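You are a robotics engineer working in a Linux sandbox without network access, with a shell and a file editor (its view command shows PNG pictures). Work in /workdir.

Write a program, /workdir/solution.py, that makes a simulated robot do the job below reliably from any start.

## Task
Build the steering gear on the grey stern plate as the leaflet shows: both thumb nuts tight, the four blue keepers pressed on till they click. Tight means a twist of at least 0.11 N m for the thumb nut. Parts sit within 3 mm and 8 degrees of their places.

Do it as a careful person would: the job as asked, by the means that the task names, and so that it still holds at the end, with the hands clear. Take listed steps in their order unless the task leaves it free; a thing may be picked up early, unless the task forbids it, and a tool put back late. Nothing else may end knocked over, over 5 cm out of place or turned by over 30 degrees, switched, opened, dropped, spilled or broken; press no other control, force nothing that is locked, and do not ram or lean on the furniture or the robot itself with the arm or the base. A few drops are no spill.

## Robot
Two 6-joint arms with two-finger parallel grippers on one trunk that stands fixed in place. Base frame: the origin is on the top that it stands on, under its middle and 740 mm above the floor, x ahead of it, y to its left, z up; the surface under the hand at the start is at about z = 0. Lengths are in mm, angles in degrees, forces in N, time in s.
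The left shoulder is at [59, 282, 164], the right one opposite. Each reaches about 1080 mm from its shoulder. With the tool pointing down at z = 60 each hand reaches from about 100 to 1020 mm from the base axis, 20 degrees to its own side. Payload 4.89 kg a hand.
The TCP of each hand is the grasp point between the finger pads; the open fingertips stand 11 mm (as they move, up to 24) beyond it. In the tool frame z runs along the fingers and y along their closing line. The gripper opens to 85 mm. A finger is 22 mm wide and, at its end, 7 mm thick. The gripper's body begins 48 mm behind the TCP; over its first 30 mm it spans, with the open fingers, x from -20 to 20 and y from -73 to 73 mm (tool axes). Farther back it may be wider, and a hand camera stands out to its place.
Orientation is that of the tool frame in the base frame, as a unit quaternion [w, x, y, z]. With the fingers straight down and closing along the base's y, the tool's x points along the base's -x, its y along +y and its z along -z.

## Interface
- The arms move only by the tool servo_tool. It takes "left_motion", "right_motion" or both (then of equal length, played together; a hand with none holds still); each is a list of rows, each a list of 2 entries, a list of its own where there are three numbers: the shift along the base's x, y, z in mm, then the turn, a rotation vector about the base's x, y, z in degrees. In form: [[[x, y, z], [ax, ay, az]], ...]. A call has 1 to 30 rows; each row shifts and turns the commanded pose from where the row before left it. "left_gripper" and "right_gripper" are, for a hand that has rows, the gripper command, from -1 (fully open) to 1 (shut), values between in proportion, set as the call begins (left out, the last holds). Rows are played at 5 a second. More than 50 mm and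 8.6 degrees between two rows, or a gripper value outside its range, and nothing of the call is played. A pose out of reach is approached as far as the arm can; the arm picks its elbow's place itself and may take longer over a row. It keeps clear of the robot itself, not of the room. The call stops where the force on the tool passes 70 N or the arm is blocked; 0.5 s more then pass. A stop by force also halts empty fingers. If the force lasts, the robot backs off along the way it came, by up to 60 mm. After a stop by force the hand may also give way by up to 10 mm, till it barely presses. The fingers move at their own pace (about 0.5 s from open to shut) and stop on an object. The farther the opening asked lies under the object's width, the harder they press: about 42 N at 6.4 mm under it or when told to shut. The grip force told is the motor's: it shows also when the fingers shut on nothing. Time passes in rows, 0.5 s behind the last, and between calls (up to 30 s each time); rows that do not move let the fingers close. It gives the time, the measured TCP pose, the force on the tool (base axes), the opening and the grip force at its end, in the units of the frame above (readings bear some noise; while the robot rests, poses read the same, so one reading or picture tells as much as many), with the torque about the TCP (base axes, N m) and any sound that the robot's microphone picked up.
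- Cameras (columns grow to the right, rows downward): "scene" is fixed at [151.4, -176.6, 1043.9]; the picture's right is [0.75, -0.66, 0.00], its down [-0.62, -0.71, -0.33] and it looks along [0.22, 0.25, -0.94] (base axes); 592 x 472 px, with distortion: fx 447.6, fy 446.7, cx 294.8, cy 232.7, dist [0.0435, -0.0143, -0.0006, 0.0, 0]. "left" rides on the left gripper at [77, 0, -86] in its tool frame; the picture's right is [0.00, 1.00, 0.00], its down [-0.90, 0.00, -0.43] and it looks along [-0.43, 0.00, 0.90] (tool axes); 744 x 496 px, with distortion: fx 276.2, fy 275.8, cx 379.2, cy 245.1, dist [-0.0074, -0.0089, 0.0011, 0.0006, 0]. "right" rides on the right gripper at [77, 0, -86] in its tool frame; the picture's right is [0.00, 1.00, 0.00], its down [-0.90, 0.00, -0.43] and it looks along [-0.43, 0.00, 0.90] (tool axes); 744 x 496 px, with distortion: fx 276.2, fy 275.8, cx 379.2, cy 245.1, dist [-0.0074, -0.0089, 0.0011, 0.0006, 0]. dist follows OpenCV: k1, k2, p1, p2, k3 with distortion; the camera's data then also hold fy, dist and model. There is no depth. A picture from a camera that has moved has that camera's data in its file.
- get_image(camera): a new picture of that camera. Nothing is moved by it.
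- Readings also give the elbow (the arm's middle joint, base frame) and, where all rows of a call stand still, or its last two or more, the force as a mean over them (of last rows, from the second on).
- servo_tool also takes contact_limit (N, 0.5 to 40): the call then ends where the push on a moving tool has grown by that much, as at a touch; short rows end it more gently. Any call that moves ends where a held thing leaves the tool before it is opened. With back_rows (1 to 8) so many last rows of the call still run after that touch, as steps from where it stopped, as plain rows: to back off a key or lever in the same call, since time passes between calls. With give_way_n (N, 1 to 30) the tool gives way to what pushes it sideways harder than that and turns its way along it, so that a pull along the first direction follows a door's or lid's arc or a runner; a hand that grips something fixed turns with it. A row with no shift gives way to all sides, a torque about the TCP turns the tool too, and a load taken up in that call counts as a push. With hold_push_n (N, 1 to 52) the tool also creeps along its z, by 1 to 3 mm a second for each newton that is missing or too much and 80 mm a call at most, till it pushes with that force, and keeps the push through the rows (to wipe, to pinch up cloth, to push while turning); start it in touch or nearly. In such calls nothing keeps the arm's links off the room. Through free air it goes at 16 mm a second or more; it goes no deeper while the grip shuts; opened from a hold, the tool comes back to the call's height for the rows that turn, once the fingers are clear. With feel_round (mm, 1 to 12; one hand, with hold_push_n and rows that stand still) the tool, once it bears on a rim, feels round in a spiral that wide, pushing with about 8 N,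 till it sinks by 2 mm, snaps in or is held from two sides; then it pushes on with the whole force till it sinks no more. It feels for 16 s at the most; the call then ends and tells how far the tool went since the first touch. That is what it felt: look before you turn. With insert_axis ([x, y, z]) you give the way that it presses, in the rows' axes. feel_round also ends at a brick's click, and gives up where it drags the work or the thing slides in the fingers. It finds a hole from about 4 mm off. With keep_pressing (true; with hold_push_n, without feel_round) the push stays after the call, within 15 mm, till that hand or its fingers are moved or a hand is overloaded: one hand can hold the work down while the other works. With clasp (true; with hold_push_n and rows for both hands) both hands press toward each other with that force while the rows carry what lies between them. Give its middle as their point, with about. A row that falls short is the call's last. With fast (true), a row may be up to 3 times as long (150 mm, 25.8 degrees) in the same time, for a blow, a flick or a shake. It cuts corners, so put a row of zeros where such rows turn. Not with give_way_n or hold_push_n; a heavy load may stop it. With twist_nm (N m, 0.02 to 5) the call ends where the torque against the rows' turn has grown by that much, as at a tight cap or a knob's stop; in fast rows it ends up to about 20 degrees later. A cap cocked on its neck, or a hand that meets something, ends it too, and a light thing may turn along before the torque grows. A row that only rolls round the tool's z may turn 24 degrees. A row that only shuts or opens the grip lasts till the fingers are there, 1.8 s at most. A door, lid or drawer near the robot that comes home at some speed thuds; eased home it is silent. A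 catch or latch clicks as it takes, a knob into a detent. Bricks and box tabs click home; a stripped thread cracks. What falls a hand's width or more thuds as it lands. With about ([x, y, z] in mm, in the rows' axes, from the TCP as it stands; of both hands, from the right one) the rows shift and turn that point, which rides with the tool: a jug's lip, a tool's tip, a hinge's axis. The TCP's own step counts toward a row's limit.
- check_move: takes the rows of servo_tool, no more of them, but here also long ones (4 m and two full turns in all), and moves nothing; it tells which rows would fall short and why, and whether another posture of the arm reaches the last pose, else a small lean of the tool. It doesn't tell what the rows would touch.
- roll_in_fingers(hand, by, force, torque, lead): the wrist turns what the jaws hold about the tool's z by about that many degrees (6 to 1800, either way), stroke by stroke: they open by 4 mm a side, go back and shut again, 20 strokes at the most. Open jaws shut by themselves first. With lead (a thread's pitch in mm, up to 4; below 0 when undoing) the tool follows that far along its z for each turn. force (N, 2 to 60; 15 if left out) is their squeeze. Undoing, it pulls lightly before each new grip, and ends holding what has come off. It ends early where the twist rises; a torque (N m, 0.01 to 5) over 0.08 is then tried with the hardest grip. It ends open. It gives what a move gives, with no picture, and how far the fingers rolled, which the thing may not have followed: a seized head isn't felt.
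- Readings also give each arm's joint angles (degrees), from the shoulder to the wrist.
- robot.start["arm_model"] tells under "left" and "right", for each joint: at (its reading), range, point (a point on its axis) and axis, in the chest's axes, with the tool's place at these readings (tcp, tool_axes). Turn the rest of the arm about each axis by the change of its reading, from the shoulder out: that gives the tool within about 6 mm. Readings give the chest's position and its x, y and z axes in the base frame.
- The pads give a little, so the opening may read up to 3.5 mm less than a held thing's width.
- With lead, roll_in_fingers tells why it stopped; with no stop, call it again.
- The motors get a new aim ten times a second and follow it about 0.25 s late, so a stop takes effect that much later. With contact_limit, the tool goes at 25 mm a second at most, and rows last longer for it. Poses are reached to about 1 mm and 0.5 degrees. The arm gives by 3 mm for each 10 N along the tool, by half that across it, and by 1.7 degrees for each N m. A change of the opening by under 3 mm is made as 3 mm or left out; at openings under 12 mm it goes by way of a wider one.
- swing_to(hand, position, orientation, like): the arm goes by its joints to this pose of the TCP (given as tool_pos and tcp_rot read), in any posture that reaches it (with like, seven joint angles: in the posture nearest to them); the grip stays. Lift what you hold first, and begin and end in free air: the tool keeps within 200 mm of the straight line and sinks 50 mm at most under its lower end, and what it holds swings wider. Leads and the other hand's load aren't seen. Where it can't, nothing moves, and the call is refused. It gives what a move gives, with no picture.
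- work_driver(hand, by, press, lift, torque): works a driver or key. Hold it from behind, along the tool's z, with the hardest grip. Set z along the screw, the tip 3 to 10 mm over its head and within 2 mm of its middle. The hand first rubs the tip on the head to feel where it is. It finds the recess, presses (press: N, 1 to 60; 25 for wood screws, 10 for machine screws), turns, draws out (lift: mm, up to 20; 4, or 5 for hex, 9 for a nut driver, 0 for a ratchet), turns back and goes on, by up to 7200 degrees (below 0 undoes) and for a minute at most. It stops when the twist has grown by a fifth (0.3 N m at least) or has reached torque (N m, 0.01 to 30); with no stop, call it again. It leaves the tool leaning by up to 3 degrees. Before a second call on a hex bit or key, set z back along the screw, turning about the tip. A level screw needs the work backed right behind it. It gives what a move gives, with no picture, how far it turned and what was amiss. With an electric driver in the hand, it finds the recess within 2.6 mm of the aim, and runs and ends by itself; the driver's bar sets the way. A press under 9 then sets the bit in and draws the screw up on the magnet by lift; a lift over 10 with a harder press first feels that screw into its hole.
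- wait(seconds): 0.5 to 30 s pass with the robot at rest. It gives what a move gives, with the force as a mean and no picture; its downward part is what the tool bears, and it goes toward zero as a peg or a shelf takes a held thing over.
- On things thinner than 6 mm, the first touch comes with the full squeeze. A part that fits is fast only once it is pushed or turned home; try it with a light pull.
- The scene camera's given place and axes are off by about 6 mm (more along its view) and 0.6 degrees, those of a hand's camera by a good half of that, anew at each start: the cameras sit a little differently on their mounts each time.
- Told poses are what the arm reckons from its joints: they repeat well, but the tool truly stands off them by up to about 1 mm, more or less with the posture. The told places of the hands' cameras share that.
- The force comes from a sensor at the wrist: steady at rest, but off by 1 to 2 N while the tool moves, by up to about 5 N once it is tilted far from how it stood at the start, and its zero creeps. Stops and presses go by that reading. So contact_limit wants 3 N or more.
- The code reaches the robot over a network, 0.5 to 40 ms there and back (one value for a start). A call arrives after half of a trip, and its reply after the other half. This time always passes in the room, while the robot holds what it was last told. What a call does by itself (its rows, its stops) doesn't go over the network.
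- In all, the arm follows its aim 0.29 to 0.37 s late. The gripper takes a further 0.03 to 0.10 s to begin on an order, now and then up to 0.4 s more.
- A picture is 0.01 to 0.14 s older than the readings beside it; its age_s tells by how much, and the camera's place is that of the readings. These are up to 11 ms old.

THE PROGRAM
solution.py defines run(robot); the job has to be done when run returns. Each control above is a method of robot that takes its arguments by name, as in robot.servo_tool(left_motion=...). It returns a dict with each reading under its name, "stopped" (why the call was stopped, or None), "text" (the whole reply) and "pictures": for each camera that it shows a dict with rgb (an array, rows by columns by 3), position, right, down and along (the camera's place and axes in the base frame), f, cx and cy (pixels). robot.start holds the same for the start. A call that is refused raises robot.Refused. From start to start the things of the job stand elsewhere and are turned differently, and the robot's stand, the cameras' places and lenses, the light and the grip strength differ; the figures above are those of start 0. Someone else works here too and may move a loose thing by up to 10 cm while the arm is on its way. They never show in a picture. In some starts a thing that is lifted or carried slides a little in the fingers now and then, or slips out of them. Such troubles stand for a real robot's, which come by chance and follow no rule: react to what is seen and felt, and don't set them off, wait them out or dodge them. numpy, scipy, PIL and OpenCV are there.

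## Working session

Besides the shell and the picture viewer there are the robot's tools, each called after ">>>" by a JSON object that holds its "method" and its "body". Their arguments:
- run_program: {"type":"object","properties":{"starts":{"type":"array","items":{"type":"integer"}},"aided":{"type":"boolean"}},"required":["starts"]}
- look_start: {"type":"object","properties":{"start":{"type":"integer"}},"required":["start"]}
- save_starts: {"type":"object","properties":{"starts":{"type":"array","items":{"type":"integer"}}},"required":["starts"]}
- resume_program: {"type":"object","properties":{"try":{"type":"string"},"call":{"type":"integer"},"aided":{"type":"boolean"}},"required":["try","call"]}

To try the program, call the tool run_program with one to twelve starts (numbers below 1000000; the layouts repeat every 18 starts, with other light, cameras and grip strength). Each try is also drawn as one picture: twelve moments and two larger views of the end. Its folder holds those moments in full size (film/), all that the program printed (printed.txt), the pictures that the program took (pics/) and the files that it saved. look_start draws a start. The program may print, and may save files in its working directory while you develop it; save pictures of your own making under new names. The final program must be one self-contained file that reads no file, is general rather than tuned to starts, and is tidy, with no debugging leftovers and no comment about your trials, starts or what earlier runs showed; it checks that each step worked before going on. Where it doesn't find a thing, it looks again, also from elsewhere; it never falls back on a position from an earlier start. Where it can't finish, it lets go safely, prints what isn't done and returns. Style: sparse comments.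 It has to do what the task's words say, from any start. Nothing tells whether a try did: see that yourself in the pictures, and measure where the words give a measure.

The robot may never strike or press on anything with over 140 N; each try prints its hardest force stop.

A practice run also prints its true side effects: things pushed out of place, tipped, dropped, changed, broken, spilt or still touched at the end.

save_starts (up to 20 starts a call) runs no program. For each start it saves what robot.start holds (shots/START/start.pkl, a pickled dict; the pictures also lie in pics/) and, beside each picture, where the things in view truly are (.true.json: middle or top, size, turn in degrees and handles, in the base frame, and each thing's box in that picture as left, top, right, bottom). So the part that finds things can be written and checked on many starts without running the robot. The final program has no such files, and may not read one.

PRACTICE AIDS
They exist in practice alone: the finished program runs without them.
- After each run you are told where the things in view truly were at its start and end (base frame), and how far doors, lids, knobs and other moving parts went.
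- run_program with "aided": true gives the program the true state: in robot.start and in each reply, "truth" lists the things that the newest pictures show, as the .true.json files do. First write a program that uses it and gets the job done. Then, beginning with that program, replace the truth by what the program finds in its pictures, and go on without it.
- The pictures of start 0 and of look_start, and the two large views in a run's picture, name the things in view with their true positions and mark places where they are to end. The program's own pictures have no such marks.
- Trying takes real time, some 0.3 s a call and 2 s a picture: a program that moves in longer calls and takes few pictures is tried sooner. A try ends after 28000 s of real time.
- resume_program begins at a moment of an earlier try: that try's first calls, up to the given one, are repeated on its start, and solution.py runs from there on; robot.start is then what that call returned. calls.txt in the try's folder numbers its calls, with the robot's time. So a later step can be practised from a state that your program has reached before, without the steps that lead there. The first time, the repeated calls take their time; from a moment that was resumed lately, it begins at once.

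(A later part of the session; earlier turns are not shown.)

```bash
cd /workdir && cat src/k_build.py src/j_hands.py
```

```text
# ---------------------------------------------------------------- fitting the parts

TAPS = [rot(Z, yaw) @ X * radius for radius, count in ((0, 1), (0.5, 5), (1.1, 8)) for yaw in np.arange(count) * 360 / count]
LINK_DIP, FAIR_SCORE = 5.0, -0.38
HIGHEST = dict.fromkeys(KIT, 2.3) | {"nut": 8.0, "keeper": 4.5}


class Seat:
    """A place for a part: on the plate, or so far from the pins, shafts or holes of the parts that it goes on.

    The part starts to go in at entry above it, with the tool leaning by steepest at most, and is pushed home with push.
    """

    def __init__(self, kind, at, entry, steepest, push, yaws=(0,), on=()):
        self.kind, self.at, self.entry, self.steepest, self.push, self.yaws = kind, at, entry, steepest, push, yaws
        self.on, self.part, self.fast = on, None, False

    def supports(self):
        return [seat.part for seat, _ in self.on]

    def pins(self):
        return np.array([seat.part.pose(point) for seat, point in self.on])

    def pose(self, plate):
        if self.kind == "keeper":
            (below, point), = self.on
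            return below.part.pose @ Pose(point + self.at)
        ahead = np.subtract(*self.pins()) if self.kind in LINKS else plate.R[:, 0]
        return Pose(self.pins().mean(0) + self.at if self.on else plate(self.at), rot(Z, heading(ahead)))


def leaflet_seats():
    """The seats in the leaflet's order."""
    servo = Seat("servo", (-100, 40, 12), 15.5, 22, 8)
    nuts = [Seat("nut", (*at, 52), 12, 12, 3, ALL_ROUND) for at in STUDS]
    bushes = [Seat("bush", (*at, 35.6), 18, 12, 12, ALL_ROUND) for at in TUBES]
    red, green = [Seat(kind, 0 * Z, 32.5, 65, 5, on=[(bush, (0, 0, 28.3))]) for kind, bush in zip(TILLERS, bushes)]
    horn = Seat("horn", -12 * Z, 12, 12, 12, on=[(servo, (0, -14, 64))])
    pins = [(red, (-40, 0, PIN_TOP)), (green, (-40, 0, PIN_TOP)), (green, (-70, 0, PIN_TOP)), (horn, (30, 0, PIN_TOP))]
    links = [Seat(kind, -14.5 * Z, 14.5, 12, 4, (0, 180), ends) for kind, ends in zip(LINKS, (pins[:2], pins[2:]))]
    keepers = [Seat("keeper", -9 * Z, 9, 12, 3, ALL_ROUND, [pin]) for pin in pins]
    return [servo, *nuts, *bushes, red, green, horn, *links, *keepers]


class Fitter(Hands):
    """Brings parts to their seats."""

    def aim_for(self, seat, near):
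        """The seat's pose, turned as near to a pose as the part's symmetry allows."""
        goal = seat.pose(self.plate.pose)
        if seat.kind in ROUND:
            return Pose(goal.p, between(near.R[:, 2], goal.R[:, 2]) @ near.R)
        return min((goal.turned(rot(Z, yaw)) for yaw in seat.yaws), key=lambda pose: pose.gap_to(near)[1])

    def height(self, seat, part):
        return part.pose.p[2] - seat.pose(self.plate.pose).p[2]

    def sits(self, seat, part):
        """Whether a part is in its seat; it may still have to be swung round, screwed down or pressed on."""
        goal = self.aim_for(seat, squared(part).pose)
        askew = angle(part.pose.R[:, 2], Z) if seat.kind in SWINGING else goal.gap_to(part.pose)[1]
        aside = part.pose.p - goal.p if seat.kind in SWINGING else part.middle - goal(part.shape.middle)
        return np.hypot(*aside[:2]) < 2.5 and askew < 9 and -3 < self.height(seat, part) < HIGHEST[seat.kind]

    def fetch(self, seat):
        """Takes a part for a seat in a grasp that serves there, by way of the mat if it has to."""
        goal = seat.pose(self.plate.pose)
        goal = Pose(goal.p, rot(Z, heading(goal.R[:, 0])))
        for attempt in range(7):
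            parts = [squared(part) for part in self.things(*self.fitted) if part.name == seat.kind]
            if not parts:
                raise Trouble(f"no {seat.kind} is in sight")

            def onward(body):
                return self.plan(body, goal, seat.yaws, seat.steepest, self.things(part))

            plans, stopover = [], None
            for part in parts:
                self.costs = {}
                plans.append((onward(part), part))
            plan, chosen = max(plans, key=lambda pair: pair[0].score if pair[0] else -np.inf)
            for part in parts if not plan or plan.score < FAIR_SCORE - 0.2 * attempt else ():
                self.costs = {}
                if stopover := self.plan_stopover(part, onward):
                    break
            if stopover:
                self.pick(part, stopover)
                self.lay_down(stopover.arm, stopover.goal)
            elif plan:
                self.pick(chosen, plan)
                return plan
            else:
                self.shove(parts[attempt % len(parts)])
            self.search(seat.kind)
        raise Trouble(f"the {seat.kind} doesn't come to lie well")

    def carry(self, seat, plan):
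        """Takes the held part high over its seat, and the other hand to where it can watch."""
        arm, tool = plan.arm, plan.goal @ plan.arm.grasp.inv()
        high = 60 if seat.kind == "servo" else seat.entry + 14
        tools = [tool.shifted(Z * high), tool, backed(tool, 40), tool.shifted(Z * (high + 15))]
        self.make_way(arm, tools, 30)
        self.travel(arm, tools[0])
        marks = np.vstack([plan.goal.shifted(Z * rise)(arm.held.shape.points[::25]) for rise in (seat.entry, high)])
        self.post_watcher(arm, marks.mean(0), marks, tools)

    def line_up(self, arm, seat):
        """Brings the held part to just above its seat, by what both cameras show."""
        part, above = arm.held, Pose(Z * (seat.entry + 3))
        score = self.measure(part, seat.supports(), spreads_in(arm.at.R, 2.5, 0.8, 2.5, 3, 6, 3), 8)
        for _ in range(4):
            if score < 0.55 or abs(arm.gap - arm.pinch) > 2.2 or angle(part.pose.R[:, 2], Z) > 25:
                raise Trouble(f"the {part.name} doesn't sit well in the fingers")
            tool = self.aim_for(seat, part.pose) @ above @ arm.grasp.inv()
            arm.glide(Pose(np.r_[tool.p[:2], max(tool.p[2], arm.aim.p[2])], tool.R), tool, step=8, turn=3)
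            score = self.measure(part, seat.supports(), spreads_in(arm.at.R, 1, 1, 1, 1.5, 3, 1.5), 4)
            off, askew = part.pose.gap_to(self.aim_for(seat, part.pose) @ above)
            if off < 1.5 and askew < 1.5:
                return

    def tap_in(self, arm, place, tip=(0, 0, 0), lift=1.0):
        """Taps round about till the held part's tip goes in; place(shift) is its pose with the tip so far off the rim."""
        part, rim = arm.held, place(0 * Z)(tip)[2]
        for offset in TAPS:
            arm.steer([place(offset + 1.5 * Z + shift * (1, 1, lift)) @ arm.grasp.inv() for shift in arm.zigzag()])
            arm.feel(-Z * 5.5, 0.7, 5)
            if part.pose(tip)[2] < rim - 2.5:
                return True
            arm.move(arm.aim.shifted(Z * 2.5))
        return False

    def hook_on(self, arm, seat):
        """Puts a link's first eye on its pin, swings that tiller till the second eye is over its own, and lowers it."""
        part, tiller = arm.held, seat.supports()[0]
        level = self.aim_for(seat, part.pose)
        first, second = seat.pins()
        eye = X * (part.shape.high[0] - 7) * np.sign(level.local(first)[0])
        turns = np.arange(-20, 20, 0.02)
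        spoke = (first - tiller.pose.p) * (1, 1, 0)
        arc = first + np.outer(np.cos(np.radians(turns)) - 1, spoke) + np.outer(np.sin(np.radians(turns)), np.cross(Z, spoke))

        def spanning(a, b):
            R = between(level.R @ eye, a - b) @ level.R
            return Pose(a - R @ eye, R)

        def swung(target, dip):
            return np.abs(np.linalg.norm(arc - Z * dip - target * (1, 1, 0) - Z * second[2], axis=1) - 2 * abs(eye[0])).argmin()

        def over_second(shift):
            return spanning(arc[swung(second + shift, LINK_DIP)] + Z * (shift[2] - LINK_DIP), second + shift)

        if not (self.tap_in(arm, spanning(first, second + Z * LINK_DIP).shifted, eye)
                and self.tap_in(arm, over_second, -eye, lift=0)):
            return False
        best = swung(second, 0)
        for body in self.fitted:
            if body is tiller or body.name in TILLERS and seat.kind == "drag link":
                body.pose = body.pose.turned(rot(Z, turns[best]))
            elif body.name == "tie bar":
                body.pose = body.pose.shifted((arc[best] - first) * 4 / 7)
        arm.move(arm.aim.turned(between(part.pose.R @ eye, first - second), part.pose(-eye * 0.6)), step=1, turn=1)
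        return True

    def push_home(self, arm, seat):
        """Lowers the held part till it bears; tells whether it has gone all the way."""
        part, down = arm.held, -seat.pose(self.plate.pose).R[:, 2]
        for _ in range(5 if seat.push > 3 else 0):
            arm.feel(down * max(0.5, self.height(seat, part) - 1), 1.5, 6)
            if self.height(seat, part) < 1.5:
                break
        arm.feel(down * (np.clip(self.height(seat, part), 0, 8) + 1 + seat.push / 3), 0.7, seat.push)
        arm.move(arm.at)
        return self.height(seat, part) < HIGHEST[seat.kind]

    def insert(self, arm, seat):
        for _ in range(3):
            self.line_up(arm, seat)
            above = arm.aim.p[2] + 6
            rim = self.aim_for(seat, arm.held.pose) @ Pose(Z * seat.entry)
            entered = self.hook_on(arm, seat) if seat.kind in LINKS else self.tap_in(arm, rim.shifted)
            if entered and self.push_home(arm, seat):
                return
            arm.glide(arm.aim.shifted(Z * (above - arm.aim.p[2])), step=3, contact_limit=15)
        raise Trouble(f"the {arm.held.name} doesn't go in")

    def fit_part(self, seat):
        self.search(seat.kind)
        part = next((part for part in self.things(*self.fitted) if part.name == seat.kind and self.sits(seat, part)), None)
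        if not part:
            plan = self.fetch(seat)
            arm, part = plan.arm, plan.arm.held
            self.carry(seat, plan)
            self.insert(arm, seat)
            self.release(arm)
            score = self.measure(part, seat.supports(), spreads(0.8, 0.8, 3, 2, 2, 4), 6)
            if score < 0.55 or not self.sits(seat, part):
                self.lose(part)
                raise Trouble(f"the {part.name} hasn't stayed in its seat")
        seat.part = part
        self.fitted.append(part)


# ---------------------------------------------------------------- picking up and laying down

class Hands(Planner):
    """Picks parts up, lays them down and watches them in the fingers."""

    def confirm(self, view, part):
        """Raises Trouble where the view shows that the part, or a loose one near it, has been moved."""
        moved = [body for body in self.things(*self.fixtures, *self.fitted)
                 if np.linalg.norm(body.middle - part.middle) < 110 + body.shape.radius
                 and not self.shown(body, [view], 0.5 if body is part else 0.38)]
        for body in moved:
            self.lose(body)
        if moved:
            raise Trouble(f"the {moved[0].name} isn't where it was")

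    def take(self, part, plan):
        """Shuts the fingers on a part."""
        arm = plan.arm
        arm.grip(plan.opening)
        try:
            self.make_way(arm, [backed(part.pose @ plan.tool, back) for back in (90, 0)], 30)
            self.travel(arm, backed(part.pose @ plan.tool, 90))
        except Trouble:
            self.spurned.append((arm, part.pose @ plan.tool))
            raise
        views = []
        for back in (90, 32):
            arm.glide(backed(part.pose @ plan.tool, back), step=25)
            views.append(self.look(arm))
            self.confirm(views[-1], part)
            fit(part.views + views, [(part, spreads(1.5, 1.5, 0.5, 0.7, 0.7, 3))], others=self.things(part), reach=4)
        fit(views[-1:], [(part, spreads(0.5, 0.5, 0.1, 0.1, 0.1, 0.5))], others=self.things(part), reach=3, cameras=False)
        tool = part.pose @ plan.tool
        arm.glide(backed(tool, 27), step=8)
        early = arm.feel(23 * tool.R[:, 2], 4, 4) or arm.feel(4 * tool.R[:, 2], 1, 3)
        if early:
            arm.move(backed(arm.aim, 0.6))
            if np.linalg.norm(arm.at.p - tool.p) > 2.8:
                arm.move(backed(tool, 40), step=10)
                self.spurned.append((arm, tool))
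                if part not in self.fitted:
                    self.lose(part)
                raise Trouble(f"the fingers met something on the way to the {part.name}")
        arm.grip(0)
        arm.held, arm.width, arm.taken = part, plan.width, part.pose
        arm.grasp = plan.tool.inv().shifted(arm.at.local(tool.p) * (1, 0, 1))

    def pick(self, part, plan):
        arm = plan.arm
        self.take(part, plan)
        arm.glide(arm.aim.shifted(Z * 6), step=2)
        arm.glide(arm.aim.shifted(Z * 30), step=10)
        if not arm.holds():
            raise Trouble(f"the {part.name} isn't in the fingers")
        arm.pinch = arm.gap

    def release(self, arm):
        """Opens the fingers and draws the hand back."""
        arm.held = None
        arm.grip(arm.width + 2 * PLAY)
        arm.move(backed(arm.aim, 12), step=4)
        arm.move(backed(arm.aim, 23), step=12)

    def lay_down(self, arm, goal):
        part = arm.held
        tool = goal @ arm.grasp.inv()
        self.travel(arm, tool.shifted(Z * 25))
        if not arm.feel(-Z * 17, 4, 4) and arm.feel(-Z * 14, 1, 3):
            arm.move(arm.aim.shifted(Z * 0.3))
        self.release(arm)
        self.lose(part)

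    def set_aside(self, arm):
        """Lays what the arm holds on a free spot, the way up that it was found."""
        part, self.costs = arm.held, {}
        goals = [resting(part.shape, turn @ arm.taken.R, spot).shifted(Z * 3)
                 for spot in self.free_spots(part) for turn in ROUNDABOUT[::3]]
        tools = [goal @ arm.grasp.inv() for goal in goals]
        costs = [self.strain(arm, tool) + min(5, self.cramp(tool.shifted(Z * 3), arm.width, self.things())) for tool in tools]
        self.spurned.append((arm, tools[np.argmin(costs)]))
        self.lay_down(arm, goals[np.argmin(costs)])

    def shove(self, part):
        """Pushes a part that can't be gripped where it lies out of its corner."""
        plan = self.plan_shove(part)
        if not plan:
            self.lose(part)
            raise Trouble(f"the {part.name} can't be reached where it lies")
        arm, tool, stroke = plan
        self.spurned.append((arm, tool))
        arm.grip(0)
        self.make_way(arm, [backed(tool, 75), tool, tool.shifted(stroke)], 30)
        self.travel(arm, backed(tool, 75))
        self.lose(part)
        if not arm.feel(tool.p - arm.aim.p, 4, 4):
            arm.feel(stroke, 3, 7)
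            arm.move(tool, step=6, contact_limit=15)
        arm.move(backed(tool, 75), step=10, contact_limit=15)

    def withdraw(self, arm):
        """Lifts a hand out of wherever it is; a part that is caught there, or has left the fingers, is given up."""
        arm.rest()
        arm.aim, arm.booked, part = arm.at, [], arm.held
        rise = np.clip(160 - arm.aim.p[2], 0, 70)
        if part:
            caught = part in self.fitted or not arm.holds() or arm.move(arm.aim.shifted(Z * rise), step=5, contact_limit=8)
            if caught or not arm.holds():
                self.release(arm)
                if part not in self.fitted:
                    self.lose(part)
        elif rise:
            arm.move(backed(arm.aim, 30), step=8, contact_limit=15)
        if not arm.held:
            arm.move(arm.aim.shifted(Z * np.clip(160 - arm.aim.p[2], 0, 70)), step=10, contact_limit=15)

    def recover(self):
        """After trouble: lifts the hands and lays down what they hold."""
        for _ in range(4):
            for arm in self.arms:
                self.withdraw(arm)
            try:
                for arm in self.arms:
                    if arm.held:
                        self.set_aside(arm)
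                return
            except Trouble as trouble:
                print(trouble)
        for arm in self.arms:
            if arm.held:
                arm.move(arm.aim.shifted(-Z * arm.held.points[:, 2].min()), step=4, contact_limit=4)
                self.lose(arm.held)
                self.release(arm)

    def post_watcher(self, arm, target, marks, tools):
        """Takes the other arm to where its camera sees the marks round a target, clear of these poses of this arm."""
        watcher = self.other(arm)
        hand = gripper_at(tools[0], arm.gap)
        sight = unit(tools[0](CAMERA.p) - target)
        choices = []
        for azimuth, slant in itertools.product(range(0, 360, 15), (45, 58, 68)):
            way = rot(Z, azimuth) @ rot(Y, slant) @ Z
            seen = in_sight(target + 180 * way, marks, hand + self.things(*self.fitted), np.zeros((0, 4))).mean()
            merit = seen + 0.6 * np.linalg.norm(np.cross(way, sight)[:2]) + 0.5 * abs(np.cross(way, sight)[2])
            choices += [(merit - distance / 250, viewpoint(target, azimuth, slant, distance, roll, squint))
                        for distance in (150, 185, 230) for roll in range(0, 360, 45) for squint in (2, 25)]
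        watcher.grip(20)
        arm.booked = [q for q in (arm.joints(tool, strict=False) for tool in tools) if q is not None]
        here, ranked = self.now(watcher), []
        for merit, pose in choices:
            q = watcher.joints(pose)
            if q is not None:
                ranked.append((merit - np.abs(q - here).sum() / 2500 - 0.1 * ((q[4] - 90) / 70) ** 2, q, pose))
        ranked.sort(key=lambda choice: -choice[0])
        tries = 0
        for i in range(0, len(ranked), 40):
            batch = ranked[i:i + 40]
            for (_, _, pose), room in zip(batch, self.room(watcher, [q for _, q, _ in batch])):
                if room > 12 and tries < 6:
                    tries += 1
                    try:
                        self.travel(watcher, pose, shoo=False)
                        arm.booked = []
                        return
                    except Trouble:
                        break
        raise Trouble("the other hand finds no place to watch from")

    def measure(self, part, supports, spread, reach):
        """Fits a part and what it goes on to a picture from each hand; tells how well it shows."""
        views = [self.look(arm) for arm in self.arms]
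        for body in (part, *supports):
            body.views = views
        holders = [arm for arm in self.arms if arm.held is part]
        self.fit_together(views, part, supports, spread, reach, holders[0].at if holders else Pose(part.middle, rot(X, 90)))
        for arm in holders:
            arm.grasp = arm.at.inv() @ part.pose
        return agreement(views, part, self.things(), slack=1.0)[0]

    def fit_together(self, views, part, supports, spread, reach, frame):
        """While the part shows poorly, it is also tried shifted along the frame's axes and turned about its y."""
        def merit(body):
            scores = np.array([agreement([view], body, things, slack=1.0) for view in views])
            weights = np.minimum(scores[:, 1], 50)
            return scores[:, 0] @ weights / max(weights.sum(), 60)

        things, start = self.things(part), part.pose
        loose = [(part, spread)] + [(body, spreads(0.6, 0.6, 0.3, 1, 1, 1 + 4 * (body.name in SWINGING))) for body in supports]
        fit(views, loose, [self.plate], self.things(part, self.plate, *supports), reach)
        for _ in range(3):
            score = merit(part)
            if score > 0.85:
                return
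            poses = [start] + [pose.shifted(4 * way) for pose in (start, part.pose) for way in np.vstack([frame.R.T, -frame.R.T])]
            poses += [part.pose.turned(rot(frame.R[:, 1], turn), frame.p) for turn in (-10, 10)]
            rivals = [Body(part.shape, pose) for pose in poses]
            for rival in rivals:
                fit(views, [(rival, spread / 4)], others=things, reach=4, cameras=False)
            best = max(rivals, key=merit)
            if merit(best) < score + 0.03:
                return
            start = part.pose = best.pose
            fit(views, loose, [self.plate], self.things(part, self.plate, *supports), 3)
```

```bash
cd /workdir && cat dev_log.py dev_drop.py lg.py around.sh sm.py; ls runs/025_start17 | head -50; grep -n "STEP\|PRINT\|DROP\|SHOVE" runs/025_start17/log.txt | cut -c1-170 | tail -70
```

```text
import pickle,time,sys,traceback,re
np.set_printoptions(precision=2,suppress=True,linewidth=200)
LOG=open('log.txt','w'); B=None; NCALL=[0]; T=[0.0]
def log(*a): print(*a,file=LOG,flush=True)
def rel(p): return B.plate.pose.local(p) if B is not None and hasattr(B,'plate') else p
def callers():
    f=sys._getframe(2); out=[]
    while f:
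        if f.f_code.co_name not in ('play','move','read','rest','<listcomp>','<genexpr>','wrapped','look','look_'): out.append(f.f_code.co_name)
        f=f.f_back
    return '<'.join(out[:2])
class Spy:
    def __init__(s,r): s.r=r; s.start=r.start; s.Refused=r.Refused
    def __getattr__(s,n):
        def wrapped(**k):
            rep=getattr(s.r,n)(**k); NCALL[0]+=1
            if 'time_s' in rep: T[0]=rep['time_s']
            if n in('servo_tool','roll_in_fingers','wait','swing_to'):
                who=callers()
                side=k.get('hand') or ('left' if 'left_motion' in k else 'right' if 'right_motion' in k else None)
                if side is None:
                    f=sys._getframe(1); side=f.f_locals['self'].side if 'self' in f.f_locals and hasattr(f.f_locals['self'],'side') else 'left'
                arm=B.arms[SIDES.index(side)]
                p=np.array(rep[side+'_tool_pos'])+arm.mount.bias
                extra=[l for l in rep['text'].split('\n') if not re.match(r'(left|right)_|time_s|chest|stopped',l) and l.strip()]
                log(f"#{NCALL[0]} {T[0]:.0f}s {side[0]} {n[:4]} {who} p{rel(p)} F{np.array(rep[side+'_force'])} T{np.array(rep[side+'_torque'])} g{rep[side+'_finger_gap']}/{rep[side+'_grip_force']}",(rep['stopped'] or '')[:90].replace('the force on the tool changed by as much as was asked','TOUCH').split(';')[0],' '.join(extra)[:500])
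            return rep
        return wrapped
def pack(v):
    return dict(jpg=v.rgb,told=(v.told.p,v.told.R),focus=v.focus,centre=v.centre,dist=v.dist,own=v.own,side=v.side,error=v.mount.error.copy(),bias=v.mount.bias.copy(),balls=v.balls,hands=v.hands,grey=v.mount.grey)
_look=Cell.look
def look_(self,arm):
    v=_look(self,arm); v.side=arm.side; v.hands=[(a.at.p,a.at.R,a.gap) for a in (arm,self.other(arm))]; return v
Cell.look=look_
def scene(self): return [(b.name,b.pose.p.copy(),b.pose.R.copy()) for b in self.fixtures+self.parts]
NM=[0]
_measure=Hands.measure
def measure(self,part,supports,*a,**k):
    before=scene(self); p0=part.pose; s0=[b.pose for b in supports]
    r=_measure(self,part,supports,*a,**k); NM[0]+=1
    pickle.dump(dict(views=[pack(v) for v in part.views],before=before,after=scene(self),part=(self.fixtures+self.parts).index(part),supports=[(self.fixtures+self.parts).index(b) for b in supports]),open(f'm{NM[0]:02d}.pkl','wb'))
    log(f'MEASURE m{NM[0]:02d}',part.name,np.round(r,2),'at',rel(part.pose.p),'moved',part.pose.p-p0.p,np.degrees(rotvec(part.pose.R@p0.R.T)),'tilt',round(angle(part.pose.R[:,2],Z),1),'sup',[(rel(b.pose.p),round(heading(b.pose.R[:,0])-heading(self.plate.pose.R[:,0]),1) if b.name not in ROUND else '') for b in supports],'own',[v.own[:3] for v in part.views])
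    return r
Hands.measure=measure
_confirm=Hands.confirm
def confirm(self,view,part):
    out=[]
    for body in self.things(*self.fixtures,*self.fitted):
        if np.linalg.norm(body.middle-part.middle)<110+body.shape.radius:
            others=self.things(body); t=Body(body.shape,body.pose)
            fit([view],[(t,spreads(1.2,1.2,0.5,1.5,1.5,2))],others=others,reach=5,cameras=False)
            sc,n=agreement([view],t,others,slack=1.0); out.append(f"{'*'*(body is part)}{body.name[:4]} {sc:.2f}/{n} d{np.linalg.norm(t.middle-body.middle):.1f}")
    log('CONFIRM',*out); NM[0]+=1
    pickle.dump(dict(views=[pack(view)],before=scene(self),after=scene(self),part=(self.fixtures+self.parts).index(part),supports=[]),open(f'c{NM[0]:02d}.pkl','wb'))
    return _confirm(self,view,part)
Hands.confirm=confirm
_pick=Hands.pick
def pick(self,part,plan):
    a,b=part.pose@plan.tool,plan.goal@plan.tool
    log(f'PICK {part.name} at {rel(part.pose.p)} {plan.arm.side} lean {angle(a.R[:,2],-Z):.0f}/{angle(b.R[:,2],-Z):.0f} score {plan.score:.2f} tip {plan.tool((0,0,tip_reach(plan.width)))} to {rel(plan.goal.p)} cpu {time.process_time():.0f}')
    return _pick(self,part,plan)
Hands.pick=pick
_find=find_parts
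def find_parts(views,known,wanted,low,high):
    r=_find(views,known,wanted,low,high); log('FIND',len(views),wanted,[(b.name[:4],round(float(s),2),rel(b.middle).round(),round(angle(b.pose.R[:,2],Z))) for b,s in r])
    if len(views)<8 or len(r)<sum(wanted.values()):
        NM[0]+=1; pickle.dump(dict(views=[pack(v) for v in views],before=scene(B),wanted=wanted,low=low,high=high),open(f'f{NM[0]:02d}.pkl','wb'))
    return r
_print=print
def print(*a,**k):
    _print(*a,**k)
    if 'file' not in k: log('PRINT',*a)
def state(b):
    all_=b.fixtures+b.parts
    return dict(scene=[(n,p.tolist(),R.tolist()) for n,p,R in scene(b)],mounts={a.side:(a.mount.error.tolist(),a.mount.bias.tolist(),a.mount.grey.tolist()) for a in b.arms},
        seats=[(all_.index(s.part) if s.part else None,bool(s.fast)) for s in b.seats],model=b.arms[0].robot.start['arm_model'],last=[p.tolist() for p in b.last_seen],call=NCALL[0])
_next=Builder.next_step
def next_step(self):
    r=_next(self); log('STEP',r and r[0],'call',NCALL[0],'t',T[0],'cpu',round(time.process_time()))
    pickle.dump(state(self),open(f's{NCALL[0]:04d}.pkl','wb')); return r
Builder.next_step=next_step
_review=Builder.review; _round=Survey.look_round; LAST=[None]
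def look_round(self,*a): LAST[0]=_round(self,*a); return LAST[0]
Survey.look_round=look_round
def review(self):
    before=scene(self); _review(self); NM[0]+=1; views=LAST[0]
    pickle.dump(dict(views=[pack(v) for v in views],before=before,after=scene(self),part=1,supports=[]),open(f'r{NM[0]:02d}.pkl','wb'))
    log(f'REVIEW r{NM[0]:02d}',len(views),*[f"{s.kind[:3]} {agreement(views,s.part,self.things(),1.0)[0]:.2f} {rel(s.part.pose.p).round(1)}"+(f" y{heading(s.part.pose.R[:,0])-heading(self.plate.pose.R[:,0]):.1f} t{angle(s.part.pose.R[:,2],Z):.1f}" if s.kind in SWINGING else '') for s in self.seats if s.part])
Builder.review=review
def dev_run(robot,job):
    global B
    B=Builder(Spy(robot))
    try: job(B)
    except Exception: log(traceback.format_exc()); _print(traceback.format_exc()[-600:])
    B.finish()
    _print('calls',NCALL[0],'time',T[0],'cpu',round(time.process_time()))
def run(robot): dev_run(robot,lambda b:b.build())
RNG=[None]; _follow=Arm.follow; DROPS=[0]; SHOVED=[False]
def follow(self,route):
    if RNG[0] is None: RNG[0]=np.random.default_rng(int(abs(self.robot.start['right_tool_pos'][0]*1000+self.robot.start['left_tool_pos'][2]*10))+SEED)
    if self.held and 'carry' in callers2() and DROPS[0]<7 and RNG[0].random()<(0.2 if self.held.name=='keeper' else 0.38):
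        rows=self.rows(route,28); k=int(len(rows)*RNG[0].random()); DROPS[0]+=1
        if k: self.play(rows[:k])
        log('DROP',self.held.name,k,len(rows),rel(self.held.middle))
        self.play(rows[k:k+3],self.width+9); self.grip(0)
        raise Trouble('practice drop: the held thing left the tool')
    return _follow(self,route)
def callers2():
    f=sys._getframe(2); out=[]
    while f: out.append(f.f_code.co_name); f=f.f_back
    return out[:4]
Arm.follow=follow
_shove=Hands.shove
def shove(self,part):
    log('SHOVE',part.name,rel(part.middle)); _shove(self,part)
Hands.shove=shove
_fetch=Fitter.fetch
def fetch(self,seat):
    parts=[p for p in self.things(*self.fitted) if p.name==seat.kind]
    if not SHOVED[0] and seat.kind=='keeper' and parts:
        part=min(parts,key=lambda p:np.linalg.norm(p.middle-self.plate.pose((-30,0,0)))); SHOVED[0]=True; self.costs={}
        if self.plan_shove(part): self.shove(part); self.search('keeper')
    return _fetch(self,seat)
Fitter.fetch=fetch
_get=Spy.__getattr__
def getattr_(s,n):
    f=_get(s,n)
    def wrapped(**k):
        rep=f(**k)
        if n=='get_image' and B is not None and hasattr(B,'plate') and 'truth' in rep:
            t=rep['truth']; t=t['things'] if isinstance(t,dict) else t
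            for x in t: TRUTH.setdefault(x['name'],{})[tuple(np.round(rel(np.array(x['centre']))/4).astype(int))]=(NCALL[0],rel(np.array(x['centre'])).round().tolist(),x.get('tilt'))
        return rep
    return wrapped
TRUTH={}; Spy.__getattr__=getattr_
_search=Survey.search
def search(self,kind=None):
    n0=NCALL[0]; _search(self,kind)
    if kind and NCALL[0]>n0: log('TRUTH',kind,[v[1:] for n,d in TRUTH.items() if kind in n for v in d.values() if v[0]>n0])
Survey.search=search
SEED=0
import sys,re
# lg.py run first last [skip-regex]
L=open(f'/workdir/runs/{sys.argv[1]}/log.txt').read().split('\n')
a,b=int(sys.argv[2]),int(sys.argv[3]); skip=sys.argv[4] if len(sys.argv)>4 else 'glide|wait|steer|CONFIRM|grip<post|release<'
n=0
for l in L:
    m=re.match(r'#(\d+)',l)
    if m: n=int(m[1])
    if a<=n<=b and (not re.search(skip,l) or 'stopped' in l):
        l=re.sub(r" (left|right) joints allow a turn about the tool's z of: \[.*?\]",'',l); l=re.sub(r' own \[array.*','',l); l=re.sub(r'stopped in row (\d+) \(\w+ hand\):',r'@\1',l)
        l=re.sub(r'\s+',' ',l).replace('[ ','[').replace(' ]',']').replace('array','').replace(' serv ',' ').replace('np.float64','')
        if len(sys.argv)<6: l=re.sub(r' T\[.*?\]','',l)
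        print(l[:600])
#!/bin/bash
# around.sh run pattern before after [nth]
n=$(grep -n "$2" runs/$1/log.txt | sed -n "${5:-1}p" | cut -d: -f1); sed -n "$((n-$3)),$((n+$4))p" runs/$1/log.txt | sed -E "s/ (left|right) joints allow a turn about the tool's z of: \[[^]]*\]//g; s/  */ /g; s/own \[array.*//; s/ T\[[^]]*\]//; s/ serv / /; s/array//g; s/stopped in row/@/" | cut -c1-${W:-200}
# sm.py run half name... : overlay sheet of recorded measurements
from dv import *
import sys
ims=[]; half=float(sys.argv[2]); size=400 if len(sys.argv)<7 else 330
for n in sys.argv[3:]:
    raw=n.endswith('r'); run=sys.argv[1]
    if ':' in n: run,n=n.split(':')
    vs,B,part,sup,_=rec(run,n.rstrip('r'))
    near=[b for b in B if b.name not in('leaflet','trunk','stands','rack') and b.distance(part.middle[None])[0]<half*1.5]
    ims+=[show(v,part.middle-Z*half*0.25,half,[] if raw else near,size=size,label=n+v.side[0]) for v in vs]
sheet(ims,4,'v/a.png')
c01.pkl
c02.pkl
c06.pkl
c07.pkl
c101.pkl
c102.pkl
c104.pkl
c105.pkl
c114.pkl
c115.pkl
c117.pkl
c118.pkl
c12.pkl
c121.pkl
c122.pkl
c13.pkl
c131.pkl
c132.pkl
c140.pkl
c141.pkl
c152.pkl
c153.pkl
c18.pkl
c19.pkl
c23.pkl
c24.pkl
c27.pkl
c28.pkl
c31.pkl
c32.pkl
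c34.pkl
c35.pkl
c37.pkl
c38.pkl
c42.pkl
c43.pkl
c46.pkl
c47.pkl
c50.pkl
c51.pkl
c53.pkl
c54.pkl
c57.pkl
c58.pkl
c62.pkl
c63.pkl
c65.pkl
c66.pkl
c70.pkl
c71.pkl
60:STEP fit the servo call 113 t 128.2 cpu 48
98:STEP fit the nut call 156 t 212.7 cpu 52
136:STEP tighten the nut call 199 t 267.2 cpu 56
201:STEP fit the nut call 266 t 400.6 cpu 58
239:STEP tighten the nut call 309 t 451.5 cpu 61
274:STEP fit the bush call 346 t 548.5 cpu 62
314:STEP fit the bush call 391 t 605.7 cpu 68
331:DROP bush 2 12 [-172.49   18.64   93.81]
334:PRINT Trouble while trying to fit the bush: practice drop: the held thing left the tool
343:STEP fit the bush call 418 t 635.1 cpu 69
356:STEP fit the bush call 438 t 669.3 cpu 71
388:DROP bush 5 12 [-120.74    5.64  114.61]
391:PRINT Trouble while trying to fit the bush: practice drop: the held thing left the tool
399:STEP fit the bush call 487 t 744.9 cpu 76
412:STEP fit the bush call 508 t 770.1 cpu 77
527:STEP fit the red tiller call 649 t 972.6 cpu 98
545:DROP red tiller 7 25 [-156.28  194.49  137.11]
548:PRINT Trouble while trying to fit the red tiller: practice drop: the held thing left the tool
556:STEP fit the red tiller call 677 t 1005.7 cpu 100
568:STEP fit the red tiller call 696 t 1031.4 cpu 105
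597:DROP red tiller 14 55 [-156.68  178.97  175.01]
600:PRINT Trouble while trying to fit the red tiller: practice drop: the held thing left the tool
608:STEP fit the red tiller call 740 t 1098.4 cpu 108
619:STEP fit the red tiller call 757 t 1120.6 cpu 113
681:DROP red tiller 0 27 [-151.12 -319.98   40.81]
684:PRINT Trouble while trying to fit the red tiller: practice drop: the held thing left the tool
692:STEP fit the red tiller call 844 t 1254.2 cpu 124
703:STEP fit the red tiller call 861 t 1278.0 cpu 133
755:STEP fit the green tiller call 926 t 1387.4 cpu 141
832:STEP fit the horn call 1018 t 1547.5 cpu 165
871:STEP fit the tie bar call 1062 t 1605.8 cpu 167
888:DROP tie bar 0 10 [132.79  20.76  49.73]
891:PRINT Trouble while trying to fit the tie bar: practice drop: the held thing left the tool
899:STEP fit the tie bar call 1089 t 1639.6 cpu 171
910:STEP fit the tie bar call 1106 t 1661.4 cpu 174
962:STEP fit the drag link call 1169 t 1739.7 cpu 181
1005:STEP fit the keeper call 1217 t 1812.5 cpu 188
1006:SHOVE keeper [72.87 89.15  6.29]
1060:STEP fit the keeper call 1284 t 1912.9 cpu 199
1103:STEP fit the keeper call 1333 t 1975.7 cpu 204
1199:STEP fit the keeper call 1451 t 2115.1 cpu 217
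1241:PRINT Trouble while trying to fit the keeper: the keeper isn't where it was
1248:STEP fit the keeper call 1505 t 2191.9 cpu 225
1261:STEP fit the keeper call 1526 t 2223.4 cpu 230
1308:STEP press the keeper on call 1583 t 2297.7 cpu 237
1348:STEP press the keeper on call 1627 t 2359.5 cpu 241
1396:PRINT Trouble while trying to press the keeper on: the keeper hasn't clicked on
1403:STEP press the keeper on call 1684 t 2428.7 cpu 243
1414:STEP press the keeper on call 1701 t 2450.8 cpu 245
1491:PRINT Trouble while trying to press the keeper on: the keeper hasn't clicked on
1498:STEP press the keeper on call 1798 t 2574.8 cpu 251
1510:STEP press the keeper on call 1817 t 2598.8 cpu 254
1558:PRINT Trouble while trying to press the keeper on: the keeper hasn't clicked on
1565:STEP press the keeper on call 1874 t 2667.1 cpu 256
1577:STEP press the keeper on call 1893 t 2689.9 cpu 259
1657:PRINT Trouble while trying to press the keeper on: the keeper hasn't clicked on
1664:STEP press the keeper on call 1994 t 2820.1 cpu 264
1676:STEP press the keeper on call 2013 t 2848.4 cpu 269
1723:PRINT Trouble while trying to press the keeper on: the keeper hasn't clicked on
1730:STEP press the keeper on call 2070 t 2926.6 cpu 273
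1742:STEP press the keeper on call 2089 t 2954.2 cpu 276
1790:PRINT Trouble while trying to press the keeper on: the keeper hasn't clicked on
1796:STEP press the keeper on call 2145 t 3020.6 cpu 279
1808:STEP press the keeper on call 2164 t 3045.4 cpu 284
1890:PRINT Trouble while trying to press the keeper on: the keeper hasn't clicked on
1897:PRINT Not done: a keeper isn't fast; a keeper isn't fast; a keeper isn't fast; the linkage isn't centred
```

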